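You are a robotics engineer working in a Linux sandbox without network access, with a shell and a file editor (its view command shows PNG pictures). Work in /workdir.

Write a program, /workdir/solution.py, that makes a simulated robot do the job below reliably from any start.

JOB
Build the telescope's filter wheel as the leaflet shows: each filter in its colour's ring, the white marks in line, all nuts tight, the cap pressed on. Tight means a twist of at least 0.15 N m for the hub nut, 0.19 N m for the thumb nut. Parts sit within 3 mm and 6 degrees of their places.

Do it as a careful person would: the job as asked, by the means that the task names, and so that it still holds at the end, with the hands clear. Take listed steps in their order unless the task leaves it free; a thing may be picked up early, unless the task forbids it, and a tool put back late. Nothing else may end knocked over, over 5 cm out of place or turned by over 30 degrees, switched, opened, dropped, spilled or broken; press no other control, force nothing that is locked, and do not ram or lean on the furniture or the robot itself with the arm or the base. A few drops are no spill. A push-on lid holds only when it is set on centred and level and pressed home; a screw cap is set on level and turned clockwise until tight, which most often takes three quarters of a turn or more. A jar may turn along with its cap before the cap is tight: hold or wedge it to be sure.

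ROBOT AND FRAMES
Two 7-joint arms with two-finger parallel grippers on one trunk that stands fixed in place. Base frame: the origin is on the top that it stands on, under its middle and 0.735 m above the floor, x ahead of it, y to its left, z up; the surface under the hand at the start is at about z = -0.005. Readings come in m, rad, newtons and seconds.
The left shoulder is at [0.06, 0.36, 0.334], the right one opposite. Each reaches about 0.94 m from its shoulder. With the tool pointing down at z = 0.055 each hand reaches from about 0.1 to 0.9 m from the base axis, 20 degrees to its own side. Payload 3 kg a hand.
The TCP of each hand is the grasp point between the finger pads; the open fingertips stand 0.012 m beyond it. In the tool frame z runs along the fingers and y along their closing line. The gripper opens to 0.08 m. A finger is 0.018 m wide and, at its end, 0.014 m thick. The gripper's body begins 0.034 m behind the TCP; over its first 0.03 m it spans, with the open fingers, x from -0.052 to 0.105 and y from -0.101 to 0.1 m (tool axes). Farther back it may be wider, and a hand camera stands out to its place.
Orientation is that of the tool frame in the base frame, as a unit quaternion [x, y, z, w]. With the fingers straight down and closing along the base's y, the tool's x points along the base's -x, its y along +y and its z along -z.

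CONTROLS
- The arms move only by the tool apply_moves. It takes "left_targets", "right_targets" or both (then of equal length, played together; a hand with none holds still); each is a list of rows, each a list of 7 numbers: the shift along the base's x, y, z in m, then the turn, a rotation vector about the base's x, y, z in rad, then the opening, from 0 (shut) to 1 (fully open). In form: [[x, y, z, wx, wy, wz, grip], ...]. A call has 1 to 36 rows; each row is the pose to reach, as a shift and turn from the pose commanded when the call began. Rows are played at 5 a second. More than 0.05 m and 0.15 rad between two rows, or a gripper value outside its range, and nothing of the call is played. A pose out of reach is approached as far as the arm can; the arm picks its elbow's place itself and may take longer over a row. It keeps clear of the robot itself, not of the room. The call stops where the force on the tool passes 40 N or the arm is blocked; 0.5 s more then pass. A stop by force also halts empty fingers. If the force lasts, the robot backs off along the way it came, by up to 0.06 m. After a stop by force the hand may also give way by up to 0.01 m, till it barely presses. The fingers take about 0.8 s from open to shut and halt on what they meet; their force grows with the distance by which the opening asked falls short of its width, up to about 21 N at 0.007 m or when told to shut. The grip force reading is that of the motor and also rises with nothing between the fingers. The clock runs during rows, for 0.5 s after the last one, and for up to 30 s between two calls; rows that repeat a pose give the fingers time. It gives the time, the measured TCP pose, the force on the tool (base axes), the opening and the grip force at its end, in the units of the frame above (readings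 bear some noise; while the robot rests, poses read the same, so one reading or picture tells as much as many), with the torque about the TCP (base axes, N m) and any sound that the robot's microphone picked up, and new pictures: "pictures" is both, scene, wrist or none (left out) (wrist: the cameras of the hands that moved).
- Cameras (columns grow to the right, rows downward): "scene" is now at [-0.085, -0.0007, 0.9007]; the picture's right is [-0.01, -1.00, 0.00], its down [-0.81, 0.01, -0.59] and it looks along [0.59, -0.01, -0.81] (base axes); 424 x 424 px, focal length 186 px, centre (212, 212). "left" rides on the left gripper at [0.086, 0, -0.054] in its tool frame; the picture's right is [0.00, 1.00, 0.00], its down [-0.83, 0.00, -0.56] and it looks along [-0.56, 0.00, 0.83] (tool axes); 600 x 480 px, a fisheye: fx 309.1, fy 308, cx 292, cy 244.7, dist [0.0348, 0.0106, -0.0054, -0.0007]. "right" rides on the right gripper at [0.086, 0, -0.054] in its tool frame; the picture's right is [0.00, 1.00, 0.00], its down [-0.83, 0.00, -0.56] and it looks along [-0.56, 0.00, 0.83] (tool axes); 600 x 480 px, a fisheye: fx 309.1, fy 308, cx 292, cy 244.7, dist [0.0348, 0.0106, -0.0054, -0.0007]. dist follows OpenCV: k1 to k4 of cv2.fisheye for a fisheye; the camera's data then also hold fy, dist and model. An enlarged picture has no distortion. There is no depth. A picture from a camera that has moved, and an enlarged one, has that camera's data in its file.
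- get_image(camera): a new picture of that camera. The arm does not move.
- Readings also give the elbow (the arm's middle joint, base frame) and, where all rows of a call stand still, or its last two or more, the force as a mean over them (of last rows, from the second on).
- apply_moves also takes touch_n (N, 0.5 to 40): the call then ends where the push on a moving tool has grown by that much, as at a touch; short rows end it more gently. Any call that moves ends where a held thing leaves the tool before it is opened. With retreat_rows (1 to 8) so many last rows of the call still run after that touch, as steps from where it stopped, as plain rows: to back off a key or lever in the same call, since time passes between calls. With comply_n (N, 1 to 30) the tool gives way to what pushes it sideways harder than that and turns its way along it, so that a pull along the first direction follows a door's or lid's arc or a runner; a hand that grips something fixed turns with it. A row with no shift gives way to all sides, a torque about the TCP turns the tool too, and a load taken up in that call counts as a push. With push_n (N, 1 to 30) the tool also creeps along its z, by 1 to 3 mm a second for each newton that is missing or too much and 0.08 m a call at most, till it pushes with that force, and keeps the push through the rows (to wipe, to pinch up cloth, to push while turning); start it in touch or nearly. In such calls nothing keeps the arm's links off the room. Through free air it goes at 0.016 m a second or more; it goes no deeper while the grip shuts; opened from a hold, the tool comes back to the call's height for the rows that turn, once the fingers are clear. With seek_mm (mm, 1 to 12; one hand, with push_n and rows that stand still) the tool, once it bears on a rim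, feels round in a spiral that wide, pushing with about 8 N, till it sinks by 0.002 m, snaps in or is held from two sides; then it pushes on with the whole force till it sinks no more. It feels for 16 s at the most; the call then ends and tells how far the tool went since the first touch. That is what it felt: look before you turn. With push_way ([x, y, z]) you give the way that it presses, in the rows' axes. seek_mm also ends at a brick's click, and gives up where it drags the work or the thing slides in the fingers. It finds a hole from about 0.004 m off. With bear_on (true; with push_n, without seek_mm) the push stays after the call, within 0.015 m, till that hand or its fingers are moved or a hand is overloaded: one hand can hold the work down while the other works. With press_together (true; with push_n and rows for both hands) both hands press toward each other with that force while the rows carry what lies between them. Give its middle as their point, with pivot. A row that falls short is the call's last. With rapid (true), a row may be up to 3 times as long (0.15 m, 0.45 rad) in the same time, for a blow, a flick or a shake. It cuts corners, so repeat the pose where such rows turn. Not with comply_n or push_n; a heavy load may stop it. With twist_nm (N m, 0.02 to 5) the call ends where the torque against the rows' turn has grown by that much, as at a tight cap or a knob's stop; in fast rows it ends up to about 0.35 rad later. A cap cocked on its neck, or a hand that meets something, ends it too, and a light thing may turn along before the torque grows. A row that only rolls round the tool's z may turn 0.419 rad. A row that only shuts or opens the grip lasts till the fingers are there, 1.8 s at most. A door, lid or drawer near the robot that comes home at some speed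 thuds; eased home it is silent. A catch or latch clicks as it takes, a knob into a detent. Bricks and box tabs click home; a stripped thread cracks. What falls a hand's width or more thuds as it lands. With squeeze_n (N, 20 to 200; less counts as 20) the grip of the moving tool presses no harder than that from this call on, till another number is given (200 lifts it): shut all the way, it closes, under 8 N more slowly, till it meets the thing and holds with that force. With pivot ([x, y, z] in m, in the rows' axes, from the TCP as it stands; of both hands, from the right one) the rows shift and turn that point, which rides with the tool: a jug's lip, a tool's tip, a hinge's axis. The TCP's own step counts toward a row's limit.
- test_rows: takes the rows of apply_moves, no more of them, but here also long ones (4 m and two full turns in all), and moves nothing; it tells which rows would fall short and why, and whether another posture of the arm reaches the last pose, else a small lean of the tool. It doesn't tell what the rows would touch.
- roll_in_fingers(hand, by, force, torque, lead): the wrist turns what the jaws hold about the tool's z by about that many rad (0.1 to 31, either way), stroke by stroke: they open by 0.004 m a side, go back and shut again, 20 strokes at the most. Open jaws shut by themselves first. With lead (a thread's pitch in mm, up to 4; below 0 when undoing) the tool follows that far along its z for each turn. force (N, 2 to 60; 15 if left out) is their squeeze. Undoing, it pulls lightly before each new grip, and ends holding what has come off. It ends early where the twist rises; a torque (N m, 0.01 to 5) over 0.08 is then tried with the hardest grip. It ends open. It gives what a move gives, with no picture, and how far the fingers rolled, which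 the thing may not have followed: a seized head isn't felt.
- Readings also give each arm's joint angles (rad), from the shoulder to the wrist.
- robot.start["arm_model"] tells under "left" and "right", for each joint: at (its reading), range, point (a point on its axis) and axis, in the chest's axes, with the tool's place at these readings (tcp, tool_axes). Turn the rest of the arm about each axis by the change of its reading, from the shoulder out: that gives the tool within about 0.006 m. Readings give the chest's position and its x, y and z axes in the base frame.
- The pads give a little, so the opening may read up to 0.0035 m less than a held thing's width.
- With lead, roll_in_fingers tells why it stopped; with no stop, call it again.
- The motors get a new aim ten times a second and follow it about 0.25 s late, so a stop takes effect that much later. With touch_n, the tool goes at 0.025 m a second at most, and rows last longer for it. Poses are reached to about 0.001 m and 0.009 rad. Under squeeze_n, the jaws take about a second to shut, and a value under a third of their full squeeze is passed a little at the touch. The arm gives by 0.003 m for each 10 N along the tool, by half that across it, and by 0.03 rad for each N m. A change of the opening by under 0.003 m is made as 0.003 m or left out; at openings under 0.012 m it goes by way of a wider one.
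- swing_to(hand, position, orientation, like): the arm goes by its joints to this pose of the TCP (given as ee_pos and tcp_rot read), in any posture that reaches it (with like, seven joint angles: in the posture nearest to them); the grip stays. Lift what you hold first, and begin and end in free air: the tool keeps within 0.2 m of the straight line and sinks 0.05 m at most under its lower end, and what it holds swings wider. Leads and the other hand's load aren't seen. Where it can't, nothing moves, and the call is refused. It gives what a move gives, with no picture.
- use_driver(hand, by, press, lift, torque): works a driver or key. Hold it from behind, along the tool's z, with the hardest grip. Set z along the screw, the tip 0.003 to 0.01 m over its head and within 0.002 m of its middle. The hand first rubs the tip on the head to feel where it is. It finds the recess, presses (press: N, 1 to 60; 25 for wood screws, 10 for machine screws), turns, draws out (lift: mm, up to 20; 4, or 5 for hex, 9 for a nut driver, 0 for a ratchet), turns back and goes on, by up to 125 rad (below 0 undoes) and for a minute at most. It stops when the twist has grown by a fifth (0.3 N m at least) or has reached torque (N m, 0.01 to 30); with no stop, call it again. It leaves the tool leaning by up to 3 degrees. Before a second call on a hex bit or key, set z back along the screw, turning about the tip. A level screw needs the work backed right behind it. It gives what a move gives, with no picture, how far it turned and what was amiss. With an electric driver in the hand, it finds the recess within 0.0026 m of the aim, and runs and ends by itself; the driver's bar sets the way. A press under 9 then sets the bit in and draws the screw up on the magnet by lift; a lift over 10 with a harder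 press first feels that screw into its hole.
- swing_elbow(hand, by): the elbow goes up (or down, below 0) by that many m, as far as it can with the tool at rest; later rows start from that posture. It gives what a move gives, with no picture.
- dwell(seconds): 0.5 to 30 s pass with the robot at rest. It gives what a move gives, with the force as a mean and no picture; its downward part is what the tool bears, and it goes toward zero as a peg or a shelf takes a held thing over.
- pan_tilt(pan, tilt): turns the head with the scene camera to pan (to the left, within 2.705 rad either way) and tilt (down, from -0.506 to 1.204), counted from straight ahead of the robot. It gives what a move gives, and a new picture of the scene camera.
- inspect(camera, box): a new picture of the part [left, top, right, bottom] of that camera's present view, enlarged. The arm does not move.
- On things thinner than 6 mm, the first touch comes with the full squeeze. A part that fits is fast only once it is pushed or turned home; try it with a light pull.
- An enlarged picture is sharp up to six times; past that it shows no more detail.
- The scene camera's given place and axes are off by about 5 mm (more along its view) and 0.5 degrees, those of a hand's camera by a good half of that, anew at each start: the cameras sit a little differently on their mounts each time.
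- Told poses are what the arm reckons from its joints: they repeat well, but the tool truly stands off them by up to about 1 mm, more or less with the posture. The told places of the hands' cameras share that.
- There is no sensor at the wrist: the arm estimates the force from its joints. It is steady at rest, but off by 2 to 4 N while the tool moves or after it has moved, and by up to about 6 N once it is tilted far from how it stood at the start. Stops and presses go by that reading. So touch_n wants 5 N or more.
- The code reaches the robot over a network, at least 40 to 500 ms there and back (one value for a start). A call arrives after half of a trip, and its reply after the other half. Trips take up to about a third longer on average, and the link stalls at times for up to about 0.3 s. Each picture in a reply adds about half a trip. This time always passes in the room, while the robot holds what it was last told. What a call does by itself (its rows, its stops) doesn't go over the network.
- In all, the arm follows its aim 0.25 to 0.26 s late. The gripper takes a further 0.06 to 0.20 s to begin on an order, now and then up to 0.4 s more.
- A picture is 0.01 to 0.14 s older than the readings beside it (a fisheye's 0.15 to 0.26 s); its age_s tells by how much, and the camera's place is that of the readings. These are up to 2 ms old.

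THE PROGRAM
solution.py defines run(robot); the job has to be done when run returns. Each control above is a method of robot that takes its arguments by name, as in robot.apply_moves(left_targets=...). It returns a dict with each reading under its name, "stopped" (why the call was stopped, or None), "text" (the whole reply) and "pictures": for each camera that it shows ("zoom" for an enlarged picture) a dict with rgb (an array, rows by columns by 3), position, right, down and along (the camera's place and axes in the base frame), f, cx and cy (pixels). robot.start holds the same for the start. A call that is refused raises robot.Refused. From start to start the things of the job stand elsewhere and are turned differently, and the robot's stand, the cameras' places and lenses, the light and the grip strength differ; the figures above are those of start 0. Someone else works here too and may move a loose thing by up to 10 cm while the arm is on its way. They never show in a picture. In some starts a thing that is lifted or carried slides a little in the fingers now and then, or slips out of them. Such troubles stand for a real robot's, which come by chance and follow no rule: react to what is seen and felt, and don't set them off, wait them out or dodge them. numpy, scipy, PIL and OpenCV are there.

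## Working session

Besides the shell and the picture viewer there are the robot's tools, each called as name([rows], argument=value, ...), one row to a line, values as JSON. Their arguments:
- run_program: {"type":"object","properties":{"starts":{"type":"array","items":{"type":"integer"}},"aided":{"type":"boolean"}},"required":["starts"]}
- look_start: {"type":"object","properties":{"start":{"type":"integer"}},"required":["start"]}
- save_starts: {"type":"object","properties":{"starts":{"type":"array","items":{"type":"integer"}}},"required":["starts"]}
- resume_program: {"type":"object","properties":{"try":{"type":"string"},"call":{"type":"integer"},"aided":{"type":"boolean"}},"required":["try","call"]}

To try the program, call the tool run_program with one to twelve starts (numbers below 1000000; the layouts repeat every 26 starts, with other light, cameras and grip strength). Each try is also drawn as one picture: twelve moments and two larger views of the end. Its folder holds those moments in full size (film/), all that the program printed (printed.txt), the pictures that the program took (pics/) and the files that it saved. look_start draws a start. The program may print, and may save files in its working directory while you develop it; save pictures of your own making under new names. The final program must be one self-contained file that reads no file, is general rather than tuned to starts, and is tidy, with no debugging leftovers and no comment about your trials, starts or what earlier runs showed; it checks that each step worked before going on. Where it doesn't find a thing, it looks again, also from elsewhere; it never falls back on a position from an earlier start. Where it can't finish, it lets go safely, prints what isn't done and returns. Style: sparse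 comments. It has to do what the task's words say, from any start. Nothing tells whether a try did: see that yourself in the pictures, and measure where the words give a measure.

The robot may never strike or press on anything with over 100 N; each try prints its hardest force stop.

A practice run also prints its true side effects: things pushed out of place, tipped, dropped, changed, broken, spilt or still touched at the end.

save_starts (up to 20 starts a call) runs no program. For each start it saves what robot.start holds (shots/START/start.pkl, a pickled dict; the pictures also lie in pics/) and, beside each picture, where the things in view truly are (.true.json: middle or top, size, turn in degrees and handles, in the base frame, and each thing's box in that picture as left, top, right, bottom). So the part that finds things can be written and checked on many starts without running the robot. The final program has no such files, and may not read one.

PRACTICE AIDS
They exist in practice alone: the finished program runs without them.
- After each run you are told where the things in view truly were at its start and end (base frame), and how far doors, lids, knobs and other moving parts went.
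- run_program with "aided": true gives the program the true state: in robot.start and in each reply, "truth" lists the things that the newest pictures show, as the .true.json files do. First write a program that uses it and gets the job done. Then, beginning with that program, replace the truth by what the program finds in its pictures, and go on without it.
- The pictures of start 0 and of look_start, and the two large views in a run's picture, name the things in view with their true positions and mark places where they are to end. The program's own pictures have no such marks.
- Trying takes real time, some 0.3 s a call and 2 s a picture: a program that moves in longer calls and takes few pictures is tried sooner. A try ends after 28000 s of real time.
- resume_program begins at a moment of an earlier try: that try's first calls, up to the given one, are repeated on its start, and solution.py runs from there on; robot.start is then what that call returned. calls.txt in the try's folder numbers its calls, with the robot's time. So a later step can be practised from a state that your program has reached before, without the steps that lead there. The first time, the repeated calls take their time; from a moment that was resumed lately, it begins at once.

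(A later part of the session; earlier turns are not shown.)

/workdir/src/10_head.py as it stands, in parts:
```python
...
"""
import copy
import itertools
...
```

```bash
cd /workdir && sed -i 's/^import copy/import contextlib\nimport copy/' src/10_head.py; grep -v " # " runs/012_start6/log.txt | awk '$1<235' | grep -v "> measure\|< measure\|> review\|> discover\|> check_hold" | sed 's/  */ /g' | cut -c1-170 | head -150
```

```text
 0 0.0 > survey 
 2 2.7 > look_at_leaflet left
 6 8.8 < fit (pic0) LEAFLET [354.0 28.0 -5.0 y-6.9 l0.0] (..) 0.02 = ([348.1 25.8 -11.3 y-10.0 l0.0] 0.9756)
 6 8.8 < find_leaflet pic0 -0.005 = ([348.1 25.8 -11.3 y-10.0 l0.0] 0.9756)
 6 8.8 > look_at_leaflet right
 10 17.8 < fit (pic1) LEAFLET [354.0 40.0 -5.0 y-3.4 l0.0] (..) 0.02 = ([349.8 21.6 -5.4 y-10.0 l0.0] 1)
 10 17.8 < find_leaflet pic1 -0.005 = ([349.8 21.6 -5.4 y-10.0 l0.0] 1)
 10 17.8 > search (housing wheel cover)
 14 22.5 < match pic3 HOUSING [589.4 58.2 -5.0 y89.7 l0.0] = ([589.2 59.3 -4.1 y90.2 l0.0] 0.7363)
 14 22.5 < match pic3 HOUSING [589.4 58.2 -5.0 y-90.3 l0.0] = ([589.2 59.4 -4.2 y-89.8 l0.0] 0.6312)
 15 22.5 < match pic4 WHEEL [625.4 -313.8 -5.0 y44.9 l0.0] = ([625.6 -313.5 -3.6 y44.0 l0.0] 0.8349)
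 15 22.5 < match pic4 WHEEL [625.4 -313.8 -5.0 y104.9 l0.0] = ([625.6 -313.5 -3.7 y104.0 l0.0] 0.8368)
 15 22.5 < match pic4 WHEEL [625.4 -313.8 -5.0 y164.9 l0.0] = ([625.6 -313.6 -3.7 y164.0 l0.0] 0.8394)
 15 22.5 < match pic4 WHEEL [625.4 -313.8 -5.0 y-135.1 l0.0] = ([625.6 -313.5 -3.7 y-136.0 l0.0] 0.8705)
 15 22.5 < match pic4 WHEEL [625.4 -313.8 -5.0 y-75.1 l0.0] = ([625.6 -313.5 -3.7 y-76.0 l0.0] 0.8369)
 15 22.5 < match pic4 WHEEL [625.4 -313.8 -5.0 y-15.1 l0.0] = ([625.6 -313.5 -3.7 y-16.0 l0.0] 0.8383)
 18 26.8 < match pic5 WHEEL [625.6 -313.5 -3.7 y-136.0 l0.0] = ([624.5 -314.3 -5.3 y-136.0 l0.0] 0.8224)
 22 34.1 < match pic6 WHEEL [625.6 -313.5 -3.7 y-136.0 l0.0] = ([625.3 -311.0 -10.5 y-136.5 l0.0] 0.5325)
 23 34.1 < match pic7 COVER [598.5 416.2 -5.0 y134.6 l0.0] = ([599.8 417.0 -6.9 y135.0 l0.0] 0.8347)
 23 34.1 < match pic7 COVER [598.5 416.2 -5.0 y-45.4 l0.0] = ([599.8 417.1 -7.2 y-45.0 l0.0] 0.5656)
 23 34.1 > search (housing wheel cover)
 23 34.1 > calibrate left
 26 40.1 < match pic8 COVER [599.8 417.0 -6.9 y135.0 l0.0] 0.025 = ([595.9 419.1 -6.6 y135.0 l0.0] 0.7943)
 29 43.5 < match pic9 COVER [599.8 417.0 -6.9 y135.0 l0.0] 0.025 = ([595.8 418.3 -8.1 y135.0 l0.0] 0.8342)
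 32 48.0 < match pic10 COVER [599.8 417.0 -6.9 y135.0 l0.0] 0.025 = ([598.8 416.9 -8.3 y135.0 l0.0] 0.8144)
 35 51.6 < match pic11 COVER [599.8 417.0 -6.9 y135.0 l0.0] 0.025 = ([599.8 417.1 -5.8 y135.1 l0.0] 0.7382)
 38 56.6 < match pic12 COVER [599.8 417.0 -6.9 y135.0 l0.0] 0.025 = ([598.1 412.7 -6.8 y135.0 l0.0] 0.7629)
 41 59.9 < match pic13 COVER [599.8 417.0 -6.9 y135.0 l0.0] 0.025 = ([597.8 413.5 -8.2 y135.0 l0.0] 0.8163)
 45 66.8 < match pic14 COVER [599.8 417.0 -6.9 y135.0 l0.0] 0.025 = ([593.8 414.6 -6.3 y135.1 l0.0] 0.7403)
 45 66.8 < fit (..) COVER [596.7 415.9 -6.1 y135.1 l0.0] (..) 0.003 = ([596.7 415.9 -6.1 y135.0 l0.0] 0.9366)
 45 66.8 > search (housing wheel cover)
 45 66.8 > calibrate right
 50 78.5 < match pic15 WHEEL [625.6 -313.5 -3.7 y-136.0 l0.0] 0.025 = ([620.9 -312.3 -3.4 y-136.0 l0.0] 0.8522)
 53 81.8 < match pic16 WHEEL [625.6 -313.5 -3.7 y-136.0 l0.0] 0.025 = ([621.0 -313.7 -4.3 y-136.0 l0.0] 0.903)
 56 86.3 < match pic17 WHEEL [625.6 -313.5 -3.7 y-136.0 l0.0] 0.025 = ([625.3 -313.7 -4.2 y-136.0 l0.0] 0.8988)
 59 89.8 < match pic18 WHEEL [625.6 -313.5 -3.7 y-136.0 l0.0] 0.025 = ([623.5 -313.6 -3.1 y-135.9 l0.1] 0.8855)
 63 96.0 < match pic19 WHEEL [625.6 -313.5 -3.7 y-136.0 l0.0] 0.025 = ([625.6 -310.6 -3.3 y-135.9 l0.0] 0.8928)
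 66 99.3 < match pic20 WHEEL [625.6 -313.5 -3.7 y-136.0 l0.0] 0.025 = ([625.7 -308.9 -4.4 y-136.0 l0.0] 0.8881)
 70 106.0 < match pic21 WHEEL [625.6 -313.5 -3.7 y-136.0 l0.0] 0.025 = ([622.7 -308.9 -3.2 y-136.0 l0.0] 0.8179)
 70 106.0 < fit (..) WHEEL [623.1 -311.3 -6.0 y-136.0 l0.0] (..) 0.003 = ([623.1 -311.3 -6.0 y-135.9 l0.0] 0.9934)
 70 106.0 > search (..)
 74 114.7 < match pic22 WHEEL [623.1 -311.3 -6.0 y-135.9 l0.0] = ([623.0 -311.9 -6.9 y-135.8 l0.0] 0.8096)
 75 114.7 < match pic23 FILTER [733.4 72.1 -6.0 y0.0 l0.0] = ([734.1 73.0 -6.0 y0.0 l0.0] 0.8739)
 75 114.7 < match pic23 CAP [733.4 72.1 -6.0 y0.0 l0.0] = ([731.0 69.0 -6.0 y-0.0 l0.0] 0.3495)
 75 114.7 < match pic23 THUMB_NUT [733.4 72.1 -6.0 y0.0 l0.0] = ([736.9 76.0 -6.0 y0.0 l0.0] 0.334)
 75 114.7 < colour_of pic23 FILTER [734.1 73.0 -6.0 y0.0 l0.0] = red
 76 114.7 < match pic24 FILTER [481.4 -308.9 -6.0 y0.0 l0.0] = ([481.5 -310.6 -6.0 y-0.0 l0.0] 0.8163)
 76 114.7 < match pic24 CAP [481.4 -308.9 -6.0 y0.0 l0.0] = ([482.9 -309.6 -6.0 y0.0 l0.0] 0.3399)
 76 114.7 < match pic24 THUMB_NUT [481.4 -308.9 -6.0 y0.0 l0.0] = ([479.8 -316.0 -6.0 y0.0 l0.0] 0.3335)
 76 114.7 < colour_of pic24 FILTER [481.5 -310.6 -6.0 y-0.0 l0.0] = green
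 77 114.7 < match pic25 FILTER [457.4 -2.9 -6.0 y0.0 l0.0] = ([459.0 -8.8 -6.0 y-0.0 l0.0] 0.2795)
 77 114.7 < match pic25 CAP [457.4 -2.9 -6.0 y0.0 l0.0] = ([458.0 -2.5 -5.9 y0.0 l0.0] 0.8686)
 77 114.7 < match pic25 THUMB_NUT [457.4 -2.9 -6.0 y0.0 l0.0] = ([454.6 -7.5 -6.0 y0.0 l0.0] 0.202)
 77 114.7 < colour_of pic25 CAP [458.0 -2.5 -5.9 y0.0 l0.0] = yellow
 78 114.7 < match pic26 FILTER [823.4 124.6 -6.0 y0.0 l0.0] = ([820.7 122.2 -6.0 y-0.0 l0.0] 0.3112)
 78 114.7 < match pic26 CAP [823.4 124.6 -6.0 y0.0 l0.0] = ([816.1 124.6 -6.0 y0.0 l0.0] 0.274)
 78 114.7 < match pic26 THUMB_NUT [823.4 124.6 -6.0 y0.0 l0.0] = ([822.3 124.4 -6.0 y-0.0 l0.0] 0.7316)
 78 114.7 < colour_of pic26 THUMB_NUT [822.3 124.4 -6.0 y-0.0 l0.0] = yellow
 81 119.5 < match pic27 WHEEL [623.1 -311.3 -6.0 y-135.9 l0.0] = ([623.2 -312.1 -7.3 y-135.9 l0.1] 0.814)
 81 119.5 < match pic27 HUB_NUT [822.3 124.4 -6.0 y-0.0 l0.0] = ([823.5 125.8 -6.0 y0.0 l0.0] 0.7155)
 81 119.5 < match pic27 FILTER [734.1 73.0 -6.0 y0.0 l0.0] = ([734.1 72.6 -6.0 y0.0 l0.0] 0.7549)
 82 119.5 < match pic28 FILTER [766.3 -70.9 -6.0 y0.0 l0.0] = ([765.9 -71.1 -6.0 y-0.0 l0.0] 0.8776)
 82 119.5 < match pic28 CAP [766.3 -70.9 -6.0 y0.0 l0.0] = ([764.9 -71.8 -6.0 y-0.0 l0.0] 0.3996)
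 82 119.5 < match pic28 THUMB_NUT [766.3 -70.9 -6.0 y0.0 l0.0] = ([768.2 -70.9 -6.0 y0.0 l0.0] 0.3576)
 82 119.5 < colour_of pic28 FILTER [765.9 -71.1 -6.0 y-0.0 l0.0] = yellow
 83 119.5 < match pic29 FILTER [767.8 -130.9 -6.0 y0.0 l0.0] = ([766.6 -130.2 -6.0 y-0.0 l0.0] 0.375)
 83 119.5 < match pic29 CAP [767.8 -130.9 -6.0 y0.0 l0.0] = ([764.0 -125.3 -6.0 y0.0 l0.0] 0.2175)
 83 119.5 < match pic29 THUMB_NUT [767.8 -130.9 -6.0 y0.0 l0.0] = ([767.8 -130.2 -6.0 y-0.0 l0.0] 0.7288)
 83 119.5 < colour_of pic29 THUMB_NUT [767.8 -130.2 -6.0 y-0.0 l0.0] = yellow
 84 119.5 < match pic30 FILTER [635.8 -93.4 -6.0 y0.0 l0.0] = ([635.7 -91.9 -6.0 y-0.0 l0.0] 0.74)
 84 119.5 < match pic30 CAP [635.8 -93.4 -6.0 y0.0 l0.0] = ([633.2 -92.3 -6.0 y-0.0 l0.0] 0.4043)
 84 119.5 < match pic30 THUMB_NUT [635.8 -93.4 -6.0 y0.0 l0.0] = ([634.7 -92.0 -6.0 y-0.0 l0.0] 0.3566)
 84 119.5 < colour_of pic30 FILTER [635.7 -91.9 -6.0 y-0.0 l0.0] = purple
 88 127.9 < match pic31 WHEEL [623.1 -311.3 -6.0 y-135.9 l0.0] = ([622.5 -313.7 -8.8 y-136.6 l0.1] 0.5442)
 88 127.9 < match pic31 FILTER [635.7 -91.9 -6.0 y-0.0 l0.0] = ([634.6 -92.1 -6.0 y-0.0 l0.0] 0.4459)
 89 127.9 < match pic32 FILTER [635.7 -91.9 -6.0 y-0.0 l0.0] = ([635.4 -92.0 -6.0 y-0.0 l0.0] 0.8585)
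 89 127.9 < match pic31 FILTER [765.9 -71.1 -6.0 y-0.0 l0.0] = ([764.7 -71.5 -6.0 y-0.0 l0.0] 0.4945)
 90 127.9 < match pic33 FILTER [765.9 -71.1 -6.0 y-0.0 l0.0] = ([765.5 -71.6 -6.0 y-0.0 l0.0] 0.872)
 90 127.9 < match pic31 FILTER [481.5 -310.6 -6.0 y-0.0 l0.0] = ([480.5 -308.2 -6.0 y-0.0 l0.0] 0.443)
 91 127.9 < match pic34 FILTER [481.5 -310.6 -6.0 y-0.0 l0.0] = ([481.0 -310.8 -6.0 y-0.0 l0.0] 0.8448)
 91 127.9 < match pic31 COVER [596.7 415.9 -6.1 y135.0 l0.0] = ([597.1 415.6 -6.9 y135.4 l0.0] 0.6722)
 91 127.9 < match pic31 THUMB_NUT [767.8 -130.2 -6.0 y-0.0 l0.0] = ([766.9 -130.7 -6.0 y-0.0 l0.0] 0.6072)
 91 127.9 < match pic31 CAP [458.0 -2.5 -5.9 y0.0 l0.0] = ([457.9 -2.6 -5.9 y0.0 l0.0] 0.6624)
 92 127.9 < match pic35 FILTER [465.5 209.9 -6.1 y0.0 l0.0] = ([464.3 211.4 -6.1 y0.0 l0.0] 0.7578)
 92 127.9 < match pic35 CAP [465.5 209.9 -6.1 y0.0 l0.0] = ([461.8 213.9 -6.1 y-0.0 l0.0] 0.3328)
 92 127.9 < match pic35 THUMB_NUT [465.5 209.9 -6.1 y0.0 l0.0] = ([461.5 213.9 -6.1 y0.0 l0.0] 0.3281)
 92 127.9 < colour_of pic35 FILTER [464.3 211.4 -6.1 y0.0 l0.0] = black
 93 127.9 < match pic36 FILTER [581.0 206.9 -6.1 y0.0 l0.0] = ([580.9 206.5 -6.1 y-0.0 l0.0] 0.2588)
 93 127.9 < match pic36 CAP [581.0 206.9 -6.1 y0.0 l0.0] = ([588.1 206.0 -6.1 y0.0 l0.0] 0.2405)
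 93 127.9 < match pic36 THUMB_NUT [581.0 206.9 -6.1 y0.0 l0.0] = ([581.5 206.4 -6.1 y0.0 l0.0] 0.5437)
 93 127.9 < colour_of pic36 THUMB_NUT [581.5 206.4 -6.1 y0.0 l0.0] = yellow
 96 132.8 < match pic37 HUB_NUT [822.3 124.4 -6.0 y-0.0 l0.0] = ([823.0 122.8 -6.0 y-0.0 l0.0] 0.6495)
 96 132.8 < match pic37 FILTER [635.7 -91.9 -6.0 y-0.0 l0.0] = ([635.0 -90.7 -6.0 y-0.0 l0.0] 0.5619)
 96 132.8 < match pic37 FILTER [734.1 73.0 -6.0 y0.0 l0.0] = ([734.0 72.2 -6.0 y-0.0 l0.0] 0.5447)
 96 132.8 < match pic37 FILTER [765.9 -71.1 -6.0 y-0.0 l0.0] = ([764.6 -70.6 -6.0 y-0.0 l0.0] 0.5799)
 96 132.8 < match pic37 COVER [596.7 415.9 -6.1 y135.0 l0.0] = ([596.9 415.9 -6.8 y135.2 l0.0] 0.7294)
 96 132.8 < match pic37 THUMB_NUT [767.8 -130.2 -6.0 y-0.0 l0.0] = ([766.4 -129.6 -6.0 y-0.0 l0.0] 0.6328)
 96 132.8 < match pic37 THUMB_NUT [581.5 206.4 -6.1 y0.0 l0.0] = ([581.0 207.1 -6.1 y-0.0 l0.0] 0.8587)
 97 132.8 < match pic38 FILTER [759.9 196.1 -6.1 y0.0 l0.0] = ([760.0 196.2 -6.1 y-0.0 l0.0] 0.8491)
 97 132.8 < match pic38 CAP [759.9 196.1 -6.1 y0.0 l0.0] = ([758.7 195.0 -6.1 y-0.0 l0.0] 0.2922)
 97 132.8 < match pic38 THUMB_NUT [759.9 196.1 -6.1 y0.0 l0.0] = ([761.3 195.3 -6.1 y0.0 l0.0] 0.3257)
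 97 132.8 < colour_of pic38 FILTER [760.0 196.2 -6.1 y-0.0 l0.0] = blue
 97 132.8 > fit_part wheel
 97 132.8 > bring_within_reach wheel (0 0.15 0.3)
 97 132.8 < bring_within_reach = (right [-0.0 0.0 20.0 y120.0 l180.0])
 97 132.8 > take right wheel [-0.0 0.0 20.0 y120.0 l180.0]
 97 132.8 > approach right wheel [-0.0 0.0 20.0 y120.0 l180.0]
 103 145.0 < match pic39 WHEEL [623.1 -311.3 -6.0 y-135.9 l0.0] = ([623.3 -311.2 -5.9 y-135.9 l0.0] 0.8519)
 103 145.0 < match pic39 WHEEL [623.3 -311.2 -5.9 y-135.9 l0.0] = ([623.3 -311.2 -5.9 y-135.9 l0.0] 0.8533)
 109 152.2 < fit (pic40) WHEEL [623.5 -311.0 5.9 y-135.9 l0.1] (..) 0.002 = ([623.6 -310.8 5.6 y-135.8 l0.0] 0.9918)
 109 152.2 < check_hold = False
 109 152.2 > insert right wheel
 109 152.2 > look_at_base right wheel [589.3 59.7 82.4 y-149.8 l179.9]
 112 158.1 < match pic41 HOUSING [589.2 59.3 -4.1 y90.2 l0.0] = ([586.1 61.8 -6.3 y90.3 l0.0] 0.687)
 113 158.1 < fit (pic42) WHEEL [667.0 14.5 82.2 y90.2 l0.3] (..) 0.002 = ([667.2 14.6 82.4 y90.1 l0.1] 0.9671)
 113 158.1 < check_hold = False
 116 162.0 < fit (pic43) WHEEL [586.7 62.0 59.6 y90.1 l0.1] (..) 0.002 = ([586.4 62.0 59.5 y90.1 l0.2] 0.959)
 116 162.0 < check_hold = False
 119 164.2 < fit (pic44) WHEEL [585.9 62.1 44.7 y90.1 l0.2] (..) 0.002 = ([586.1 62.1 44.7 y90.1 l0.2] 0.9547)
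 119 164.2 < check_hold = False
 121 168.7 < feel_down [586.1 62.0 28.1 y-149.7 l179.9] = 0.0004491
 121 168.7 > let_go right
 123 171.4 > check_seat right wheel
 126 173.8 < match pic45 HOUSING [586.1 61.8 -6.3 y90.3 l0.0] = ([586.5 62.2 -6.3 y90.2 l0.0] 0.645)
 126 173.8 < match pic45 WHEEL [586.5 62.2 7.7 y90.2 l0.0] = ([586.5 61.8 8.6 y90.1 l0.0] 0.8823)
 126 173.8 > search (..)
 126 173.8 > fit_part hub nut
 126 173.8 > pick_out_hub_nut hub nut
 126 173.8 > bring_within_reach hub nut (0)
 126 173.8 < bring_within_reach = (left [-0.0 0.0 14.0 y120.0 l180.0])
 126 173.8 > approach left hub nut [-0.0 0.0 14.0 y120.0 l180.0]
 131 183.6 < match pic46 HUB_NUT [581.5 206.4 -6.1 y0.0 l0.0] = ([581.3 207.2 -6.1 y0.0 l0.0] 0.8254)
 132 183.6 < match pic47 HUB_NUT [581.3 207.2 -6.1 y0.0 l0.0] = ([581.1 207.3 -6.1 y-0.0 l0.0] 0.7112)
 132 183.6 < match pic47 FILTER [464.3 211.4 -6.1 y0.0 l0.0] = ([464.6 212.1 -6.1 y0.0 l0.0] 0.7339)
 140 197.0 > bring_within_reach hub nut (0)
 140 197.0 < bring_within_reach = (left [-0.0 0.0 14.0 y120.0 l180.0])
 140 197.0 > take left hub nut [-0.0 0.0 14.0 y120.0 l180.0]
 140 197.0 > approach left hub nut [-0.0 0.0 14.0 y120.0 l180.0]
 144 200.7 < match pic48 HUB_NUT [581.3 207.2 -6.1 y0.0 l0.0] = ([581.5 207.2 -6.1 y0.0 l0.0] 0.8203)
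 145 200.7 < match pic49 HUB_NUT [581.5 207.2 -6.1 y0.0 l0.0] = ([581.2 207.3 -6.1 y-0.0 l0.0] 0.734)
 145 200.7 < match pic49 FILTER [464.3 211.4 -6.1 y0.0 l0.0] = ([464.4 212.2 -6.1 y0.0 l0.0] 0.7336)
 151 207.6 < fit (pic50) HUB_NUT [580.8 207.3 5.9 y0.0 l0.0] (..) 0.002 = ([581.3 206.7 5.6 y0.0 l0.5] 0.9322)
 151 207.6 < check_hold = False
 151 207.6 > insert left hub nut
 151 207.6 > look_at_base left hub nut [586.2 62.0 76.1 y105.1 l179.6]
 155 212.1 < match pic51 WHEEL [586.5 61.8 8.6 y90.1 l0.0] = ([586.2 61.3 8.1 y90.0 l0.0] 0.82)
 156 212.1 < fit (pic52) HUB_NUT [586.4 61.9 61.6 y-14.6 l0.3] (..) 0.002 = ([586.3 62.1 61.5 y-14.6 l0.4] 0.9483)
 156 212.1 < check_hold = False
 159 214.4 < fit (pic53) HUB_NUT [586.0 61.6 61.4 y-15.0 l0.4] (..) 0.002 = ([586.0 61.1 61.4 y-15.0 l0.3] 0.9333)
 159 214.4 < check_hold = False
```

```bash
cd /workdir && ls && wc -l src/*.py dev/dbg.py && cat src/10_head.py src/20_shapes.py
```

```text
dev
pics
runs
shots
solution.py
src
start0
   82 src/10_head.py
  108 src/20_shapes.py
  245 src/30_vision.py
  193 src/40_arm.py
  160 src/50_bench.py
  172 src/60_finder.py
  285 src/70_job.py
   58 dev/dbg.py
 1303 total
"""Builds the solar filter wheel: wheel, hub nut, six filters, cover, two thumb nuts, dust cap.

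Parts are found by fitting their edges to pictures of the hand cameras, whose mounts are measured
first. Each part is looked at before it is gripped, in the fingers, and again in its seat.
Lengths are in metres; a pose is a 4 x 4 matrix, and a part's origin is the middle of its foot.
"""
import contextlib
import copy
import itertools

import cv2
import numpy as np
from scipy.spatial.transform import Rotation

TURN = 2 * np.pi
UP = np.array([0.0, 0.0, 1.0])


class Setback(Exception):
    """A step did not work out; it may be tried again after a new look."""


# ---------------------------------------------------------------- poses

def frame(position=(0, 0, 0), turn=(0, 0, 0)):
    pose = np.eye(4)
    pose[:3, :3] = cv2.Rodrigues(np.array(turn, float))[0]
    pose[:3, 3] = position
    return pose


def level(x, y, z, yaw=0.0):
    return frame((x, y, z), (0, 0, yaw))


def shifted(pose, shift):
    return frame(shift) @ pose


def inverse(pose):
    return np.linalg.inv(pose)


def carry(pose, points):
    return np.asarray(points) @ pose[:3, :3].T + pose[:3, 3]


def turn_between(start, end):
    return Rotation.from_matrix(end[:3, :3] @ start[:3, :3].T).as_rotvec()


def nudged(pose, shift, turn):
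    """The pose shifted, and turned about its own origin, in the outer axes."""
    result = frame(turn=turn) @ pose
    result[:3, 3] = pose[:3, 3] + shift
    return result


def yaw_of(pose):
    return np.arctan2(pose[1, 0], pose[0, 0])


def lean_of(pose):
    return np.arccos(np.clip(pose[2, 2], -1, 1))


def wrap(angle):
    return (angle + np.pi) % TURN - np.pi


def norm(vectors):
    return np.linalg.norm(vectors, axis=-1)


def unit(vectors):
    return vectors / (norm(vectors)[..., None] + 1e-12)


def heading(angle):
    return np.array([np.cos(angle), np.sin(angle), 0.0])


# ---------------------------------------------------------------- shapes of the parts

class Shape:
    """What a kind of part looks like, and where it is gripped.

    edges: samples (point, tangent). solids: upright cylinders (x, y, radius, foot, top) that hide
    what is behind them; hull adds those that only take up room. paint: (points, colour) pairs.
    folds: how often its outline repeats in a turn, 0 if it is round. width: that of its handle.
    tips: how far the fingertips stay over its foot.
    """

    def __init__(self, edges, solids=(), hull=(), paint=(), folds=0, width=0.0, tips=0.0):
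        self.edges = np.vstack(edges)
        self.solids, self.hull = list(solids), [*solids, *hull]
        self.paint, self.folds, self.width, self.tips = paint, folds, width, tips
        self.radius, self.height = norm(self.edges[:, :2]).max(), self.edges[:, 2].max()

    def edges_at(self, pose):
        return np.hstack([carry(pose, self.edges[:, :3]), self.edges[:, 3:] @ pose[:3, :3].T])


def circle(radius, z, count, centre=(0, 0), arc=(0, TURN)):
    angle = arc[0] + (np.arange(count) + 0.5) / count * (arc[1] - arc[0])
    cos, sin, zero = np.cos(angle), np.sin(angle), np.zeros(count)
    return np.stack([centre[0] + radius * cos, centre[1] + radius * sin, zero + z, -sin, cos, zero], 1)


def line(start, end, count):
    start, end = np.array(start, float), np.array(end, float)
    points = np.linspace(start, end, count + 2)[1:-1]
    return np.hstack([points, np.tile(unit(end - start), (count, 1))])


def white_mark(half_width, base, tip, z):
    corners = [(-half_width, base, z), (half_width, base, z), (0, tip, z)]
    return [line(corners[i - 1], corners[i], 12) for i in range(3)]


def eared_outline(z):
    body, ear = 0.078, 0.011
    half = np.arccos((body - ear) / STUD_X)
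    edges = []
    for side in (0, np.pi):
        stud = STUD_X * heading(side)
        edges += [circle(body, z, 30, arc=(side + half, side + np.pi - half)),
                  circle(ear, z, 10, stud, (side - half, side + half))]
        edges += [line(body * heading(a) + z * UP, stud + ear * heading(a) + z * UP, 14)
                  for a in (side - half, side + half)]
    return edges


def ears(foot, top):
    return [(k * STUD_X, 0, 0.078 - 0.067 * abs(k), foot, top) for k in (-1, -0.85, -0.6, -0.3, 0.3, 0.6, 0.85, 1)]


def nut_shape(height):
    return Shape([circle(0.003, height, 30), circle(0.0129, height - 0.00055, 60),
                  circle(0.0129, height - 0.0086, 60)],
                 [(0, 0, 0.013, height - 0.0086, height)], width=0.026, tips=height - 0.009)


def on_sheet(across, up):
    return np.array([-0.5 * up, across, 0.007 + 0.866 * up])


STUD_X = 0.092
STUDS = [(STUD_X, 0), (-STUD_X, 0)]
TUBE = (0, 0.05)
INDEX_PIN = 0.026 * heading(-TURN / 6)
COLOURS = ("blue", "purple", "black", "red", "yellow", "green")
RINGS = [0.05 * heading(TURN * (k + 0.5) / 6) for k in range(6)]
SPINDLE_TOP, STUD_TOP, HUB_TOP, PLATE_TOP, TUBE_TOP = 0.046, 0.0485, 0.021, 0.0145, 0.0326
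WHEEL_SEAT, COVER_SEAT, CAP_SEAT = 0.014, 0.0202, 0.0208

HOUSING = Shape(
    [circle(0.0308, 0.01385, 80), circle(0.0739, 0.0198, 80), circle(0.078, 0.0198, 60),
     circle(0.01335, 0.011, 30, TUBE), circle(0.002, SPINDLE_TOP, 10),
     *(circle(0.002, STUD_TOP, 10, stud) for stud in STUDS),
     *(circle(0.007, 0.032, 14, stud) for stud in STUDS),
     *white_mark(0.0087, -0.0818, -0.0942, 0.0186), *eared_outline(0.011)],
    [(0, 0, 0.078, 0, 0.011), (0, 0, 0.004, 0, 0.033), (0, 0, 0.003, 0, SPINDLE_TOP),
     *((*stud, 0.007, 0, 0.032) for stud in STUDS), *((*stud, 0.003, 0, STUD_TOP) for stud in STUDS)],
    hull=[(0, 0, 0.078, 0, 0.02), *ears(0, 0.011), *((x, -0.089, 0.015, 0, 0.0186) for x in (-0.008, 0.008))],
    paint=[(circle(0.052, 0.011, 40), "black")], folds=2)
WHEEL = Shape(
    [circle(0.0715, 0.006, 90), circle(0.0042, HUB_TOP, 20), circle(0.00367, 0.006, 20, INDEX_PIN),
     *(circle(0.0197, 0.006, 40, ring) for ring in RINGS)],
    [(0, 0, 0.0715, 0, 0.006), (0, 0, 0.013, 0, HUB_TOP)],
    paint=[(circle(0.0177, 0.006, 24, ring), colour) for ring, colour in zip(RINGS, COLOURS)],
    folds=6, width=0.026, tips=0.008)
COVER = Shape(
    [*eared_outline(PLATE_TOP), *white_mark(0.0089, -0.0617, -0.0744, PLATE_TOP),
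     *(circle(0.00333, PLATE_TOP, 16, stud) for stud in STUDS), circle(0.019, 0.0335, 30),
     circle(0.0155, TUBE_TOP, 36, TUBE), circle(0.01315, TUBE_TOP, 36, TUBE)],
    [(0, 0, 0.078, 0, PLATE_TOP), (0, 0, 0.019, 0, 0.0343), (*TUBE, 0.0158, 0, TUBE_TOP),
     *ears(PLATE_TOP - 0.003, PLATE_TOP)],
    paint=[(circle(0.058, PLATE_TOP, 40), "red")], folds=2, width=0.041, tips=0.017)
FILTER = Shape([circle(0.0119, 0.016, 50), circle(0.016, 0.0155, 60), circle(0.016, 0.0064, 60)],
               [(0, 0, 0.016, 0.0064, 0.016), (0, 0, 0.014, 0, 0.016)], width=0.032, tips=0.008)
CAP = Shape([circle(0.0175, 0.014, 30), circle(0.01835, 0.0132, 70), circle(0.01835, 0.0005, 70)],
            [(0, 0, 0.01835, 0.0005, 0.014)], width=0.037, tips=0.002)
HUB_NUT, THUMB_NUT = nut_shape(0.011), nut_shape(0.013)

SHEET_HALF, SHEET_LENGTH, STAND_DEPTH = 0.21, 0.297, 0.195
SHEET_CORNERS = [on_sheet(side * SHEET_HALF, top * SHEET_LENGTH) for side, top in ((-1, 0), (1, 0), (1, 1), (-1, 1))]
LEAFLET = Shape([line(SHEET_CORNERS[k - 1], SHEET_CORNERS[k], 40) for k in range(4)])
```

```bash
cd /workdir && cat src/70_job.py
```

```text
# ---------------------------------------------------------------- the job

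HELD = (0.003, 0.003, 0.0003, 0.05, 0.05, 0.05)
TIGHT_NM, THREAD_RAD = 0.32, 6 * TURN


class Job:
    def __init__(self, robot):
        self.robot = robot
        self.bench = Bench(robot)
        self.finder = Finder(self.bench)

    # -- taking and leaving

    def approach(self, arm, part, grip):
        """Goes over a part and makes sure that it and its neighbours are still there."""
        before = part.pose
        self.bench.travel(arm, shifted(before @ grip, (0.1 if part.shape.folds else 0.075) * UP))
        arm.open_to(part.shape.width + GRIP_PLAY)
        shot = self.finder.measure(arm, part)
        known = len(self.bench.standing())
        self.finder.review(arm, shot if part.shape.folds else arm.shoot())
        if norm(part.pose[:2, 3] - before[:2, 3]) > 0.005 or len(self.bench.standing()) < known:
            raise Setback("something has been moved")

    def take(self, arm, part, grip):
        self.approach(arm, part, grip)
        tool = part.pose @ grip
        arm.move(shifted(tool, 0.03 * UP), 0.015)
        if arm.move(tool, 0.005, touch_n=9) and arm.tool[2, 3] > tool[2, 3] + 0.003:
            raise Setback("the fingers met something")
        arm.open_to(0)
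        arm.held, arm.hold = part, inverse(arm.tool) @ part.pose
        arm.hold[1, 3] = 0
        arm.rise(0.012, 0.006)
        self.check_hold(arm)

    def check_grip(self, arm):
        part = arm.held
        if arm.gap < part.shape.width / 2:
            part.pose, arm.held = arm.tool @ arm.hold, None
            self.finder.forget(part)
            raise Setback(f"the {part.name} is not in the fingers")

    def check_hold(self, arm):
        """Measures how the held part sits in the fingers; tells whether it has slid."""
        self.check_grip(arm)
        shape = arm.held.shape
        shot = arm.shoot(*middle_of(shape, arm.tool @ arm.hold))
        shot.screens = []
        expected = arm.tool @ arm.hold
        pose, share = fit([shot], shape, expected, LOOSE if shape.folds else HELD, 0.002)
        if share < 0.8:
            x, y, z = arm.tool[:3, :3].T
            slides = [(k * shift, k * turn) for k in (-2, -1, 1, 2)
                      for shift, turn in ((0.003 * x, 0 * x), (0.003 * z, 0 * x), (0 * x, 0.1 * y), (0 * x, 0.07 * UP))]
            pose, share = max([(pose, share + 0.05)] + [fit([shot], shape, nudged(expected, *slide), LOOSE, 0.005)
                                                        for slide in slides], key=lambda result: result[1])
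        if share < 0.55:
            raise Setback(f"the {arm.held.name} sits badly in the fingers")
        arm.hold = inverse(arm.tool) @ pose
        return norm(pose[:3, 3] - expected[:3, 3]) > 0.001 or norm(turn_between(expected, pose)) > 0.03

    def best_placing(self, arm, goal):
        """The goal, turned if the held part is round so that the arm brings it there most easily."""
        goals = [goal @ level(0, 0, 0, yaw) for yaw in (YAWS if not arm.held.shape.folds else [0])]
        costs = self.bench.strain(arm, [pose @ inverse(arm.hold) for pose in goals], arm.gap + RELEASE_PLAY,
                                  self.bench.things())
        return goals[costs.argmin()] if np.isfinite(costs).any() else None

    def let_go(self, arm):
        arm.open_to(arm.gap + RELEASE_PLAY + 0.001)
        arm.held = None
        arm.rise(0.06, 0.012)

    def set_down(self, arm, spots):
        part = arm.held
        spot = next((pose for pose in (self.best_placing(arm, shifted(spot, 0.002 * UP)) for spot in spots)
                     if pose is not None), None)
        if spot is None:
            raise Setback(f"there is no room to set the {part.name} down")
        self.bench.travel(arm, shifted(spot, CARRY_HEIGHT * UP) @ inverse(arm.hold))
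        arm.move(shifted(spot, 0.008 * UP) @ inverse(arm.hold), 0.005, touch_n=9)
        with contextlib.suppress(Setback):
            self.check_hold(arm)
        if arm.held:
            arm.feel_down(spot @ inverse(arm.hold), 0.006)
            part.pose = level(*spot[:2, 3], arm.table, yaw_of(spot))
            self.let_go(arm)

    def bring_within_reach(self, part, tilts):
        """The arm and grip that take the part to its seat; it is first moved on the table if need be."""
        bench = self.bench
        for _ in range(3):
            goal = shifted(part.goal, part.proud * UP)
            plan = bench.plan_carry(part, part.pose, goal, tilts)
            if plan:
                return plan
            fitters = [arm for arm in bench.arms if bench.plan_carry(part, goal, goal, tilts, [arm])] or bench.arms
            fetch = bench.plan_carry(part, part.pose, part.pose, TILTS)
            if not fetch:
                break
            arm, grip = fetch
            spots = [spot for spot in bench.free_spots(part, part.pose, arm.table)
                     if arm.stretch(spot[:3, 3]) < 0.78 and min(other.stretch(spot[:3, 3]) for other in fitters) < 0.76]
            self.take(arm, part, grip)
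            self.set_down(arm, (spot for spot in spots if bench.plan_carry(part, spot, goal, tilts)))
        raise Setback(f"the {part.name} is out of reach")

    def pick_out_hub_nut(self, part):
        """The nuts differ only in height, which is felt with the fingertips."""
        while not part.felt:
            others = [nut for nut in self.bench.standing(but=part) if nut.is_nut and not nut.felt]
            nearest = min([part, *others], key=lambda nut: min(arm.stretch(nut.pose[:3, 3]) for arm in self.bench.arms))
            part.pose, nearest.pose = nearest.pose, part.pose
            arm, grip = self.bring_within_reach(part, TILTS[:1])
            self.approach(arm, part, grip)
            on_table = shifted(part.pose @ grip, -part.shape.tips * UP)
            touches = []
            for opening, height in ((part.shape.width + GRIP_PLAY, 0.0), (0.0, 0.011)):
                arm.open_to(opening)
                arm.move(shifted(on_table, 0.02 * UP), 0.015)
                arm.move(shifted(on_table, (height - 0.004) * UP), 0.0015, touch_n=8)
                touches.append(arm.tool[2, 3])
                arm.move(shifted(on_table, 0.022 * UP), 0.01)
            height = touches[1] - touches[0]
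            if not 0.0095 < height < 0.0145:
                raise Setback("the nut's height could not be felt")
            if height < 0.012:
                part.felt = True
            elif others:
                part.pose, others[0].pose, others[0].felt = others[0].pose, part.pose, True
            else:
                for nut in self.bench.parts:
                    nut.felt = False
                raise Setback("no nut is as low as the hub nut")

    # -- fitting

    def look_at_base(self, arm, part, hover):
        """Measures the part that carries the held one, from where enough of it shows."""
        base = part.base
        views = [hover] + [shifted(hover, 0.09 * heading(yaw) + 0.02 * UP) for yaw in YAWS[::2] if part.shape.folds]
        showing = [self.finder.screened(arm.camera(view), base).sees(carry(base.pose, base.shape.edges[:, :3])).mean()
                   for view in views]
        self.bench.travel(arm, views[np.argmax(showing * np.isfinite(self.bench.strain_now(arm, views)))])
        self.check_grip(arm)
        self.finder.measure(arm, base)

    def insert(self, arm, part):
        goal = self.best_placing(arm, shifted(part.goal, part.proud * UP))
        if goal is None:
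            raise Setback(f"the {part.name} can't be fitted as it is held")
        rest = inverse(part.goal) @ goal

        def tool_at(height):
            return shifted(part.goal @ rest, height * UP) @ inverse(arm.hold)

        high = arm.table + CARRY_HEIGHT - goal[2, 3]
        self.look_at_base(arm, part, tool_at(high))
        for height in (high, part.entry - part.proud + 0.005):
            self.check_hold(arm)
            arm.move(tool_at(height), 0.012)
        while self.check_hold(arm):
            arm.move(tool_at(height), 0.003)
        if part.is_nut and (norm(arm.hold[:2, 3]) > 0.002 or lean_of(arm.hold) < np.pi - 0.05):
            raise Setback(f"the {part.name} has slid in the fingers")
        arm.move(tool_at(height - 0.002), 0.003)
        target = tool_at(0)
        arm.feel_down(target)
        for options in ({}, {"seek_mm": 3}):
            if arm.tool[2, 3] > target[2, 3] + 0.0018:
                arm.press(11, **options)
        if arm.tool[2, 3] > target[2, 3] + 0.0018:
            raise Setback(f"the {part.name} does not go into its seat")
        part.pose, part.seated = part.goal, True

    def screw_down(self, arm, part):
        """Turns a nut on stroke by stroke, bearing down so that the housing can't turn along."""
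        axis = arm.tool[:3, 3].copy()
        yaws = arm.bearing(axis) + arm.outward * arm.limits[:, 6].mean() + 0.14 * np.arange(18, -19, -1)
        clear = np.isfinite(self.bench.strain(arm, [hand_pose(axis - part.proud * UP, yaw) for yaw in yaws],
                                              part.shape.width + 0.008, self.bench.things(but=part)))
        runs = np.split(yaws[clear], np.flatnonzero(np.diff(yaws[clear]) < -0.2) + 1)
        stroke = max(runs, key=len)
        stroke = stroke[max(0, len(stroke) - 21) // 2:][:21]
        if len(stroke) < 4:
            raise Setback(f"there is no room to turn the {part.name}")
        arm.held = None
        turned, firm = 0.0, 0
        while firm < 3 and turned < THREAD_RAD + 1.5 * TURN:
            place = axis - part.proud * min(turned / THREAD_RAD, 1) * UP
            arm.open_to(part.shape.width + 0.007)
            arm.move(hand_pose(place, stroke[0]))
            arm.open_to(0)
            before = arm.wrist_yaw(arm.tool)
            stopped = arm.play([hand_pose(place, yaw) for yaw in stroke[1:]], push_n=10, twist_nm=TIGHT_NM)
            gain = before - arm.wrist_yaw(arm.tool)
            turned += gain
            firm = firm + 1 if stopped and gain < 0.4 else int(stopped)
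        if firm < 3:
            raise Setback(f"the {part.name} does not get tight")

    def press_home(self, arm):
        arm.press(30, rows=14)

    def check_seat(self, arm, part):
        """Looks whether a part sits where it belongs on the part that carries it."""
        if part.shape.folds:
            arm.rise(0.04)
        shot = self.finder.measure(arm, part.base)
        if not part.shape.folds:
            shot = arm.shoot(*middle_of(part.shape, part.goal))
        pose, quality = match(self.finder.screened(shot, part), part.shape, part.goal)
        error = inverse(part.goal) @ pose
        if quality < SEEN or norm(error[:3, 3]) > 0.002 or abs(yaw_of(error)) > 0.08:
            part.seated = False
            self.finder.forget(part)
            raise Setback(f"the {part.name} is not in its seat")
        part.pose = pose

    def fit_part(self, part):
        if part.shape is HUB_NUT:
            self.pick_out_hub_nut(part)
        arm, grip = self.bring_within_reach(part, TILTS[:1] if part.is_nut else TILTS[:3])
        self.take(arm, part, grip)
        self.insert(arm, part)
        if part.is_nut:
            self.screw_down(arm, part)
        elif part.shape is CAP:
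            self.press_home(arm)
        self.let_go(arm)
        self.check_seat(arm, part)
        part.done = True

    # -- the whole

    def clear_hands(self):
        for arm in self.bench.arms:
            if arm.held:
                with contextlib.suppress(Setback):
                    self.check_grip(arm)
            if arm.held:
                self.set_down(arm, self.bench.free_spots(arm.held, arm.tool @ arm.hold, arm.table))
            elif arm.aim[2, 3] < arm.table + CARRY_HEIGHT:
                self.let_go(arm)

    def persist(self, step, subject, needed):
        for _ in range(8):
            try:
                self.clear_hands()
                self.finder.search(needed)
                for part in needed:
                    if part.pose is None:
                        raise Setback(f"the {part.name} is not to be found")
                return step(subject)
            except Setback as setback:
                print(f"Trying again: {setback}.")
        raise Setback("it failed too often")

    def build(self):
        bench = self.bench
        self.finder.survey()
        for arm in bench.arms:
            self.persist(self.finder.calibrate, arm, [bench.housing, bench.wheel, bench.cover])
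        for part in bench.parts[1:]:
            self.persist(self.fit_part, part, bench.parts)

    def finish(self):
        with contextlib.suppress(Setback):
            self.clear_hands()
        for arm in self.bench.arms:
            with contextlib.suppress(Setback):
                self.bench.park(arm)


def run(robot):
    job = Job(robot)
    try:
        job.build()
    except (Setback, robot.Refused) as reason:
        print(f"Giving up: {reason}.")
    job.finish()
    left_over = [part.name for part in job.bench.parts if not part.done]
    print(f"Not done: {', '.join(left_over)}." if left_over else "The filter wheel is built.")
```

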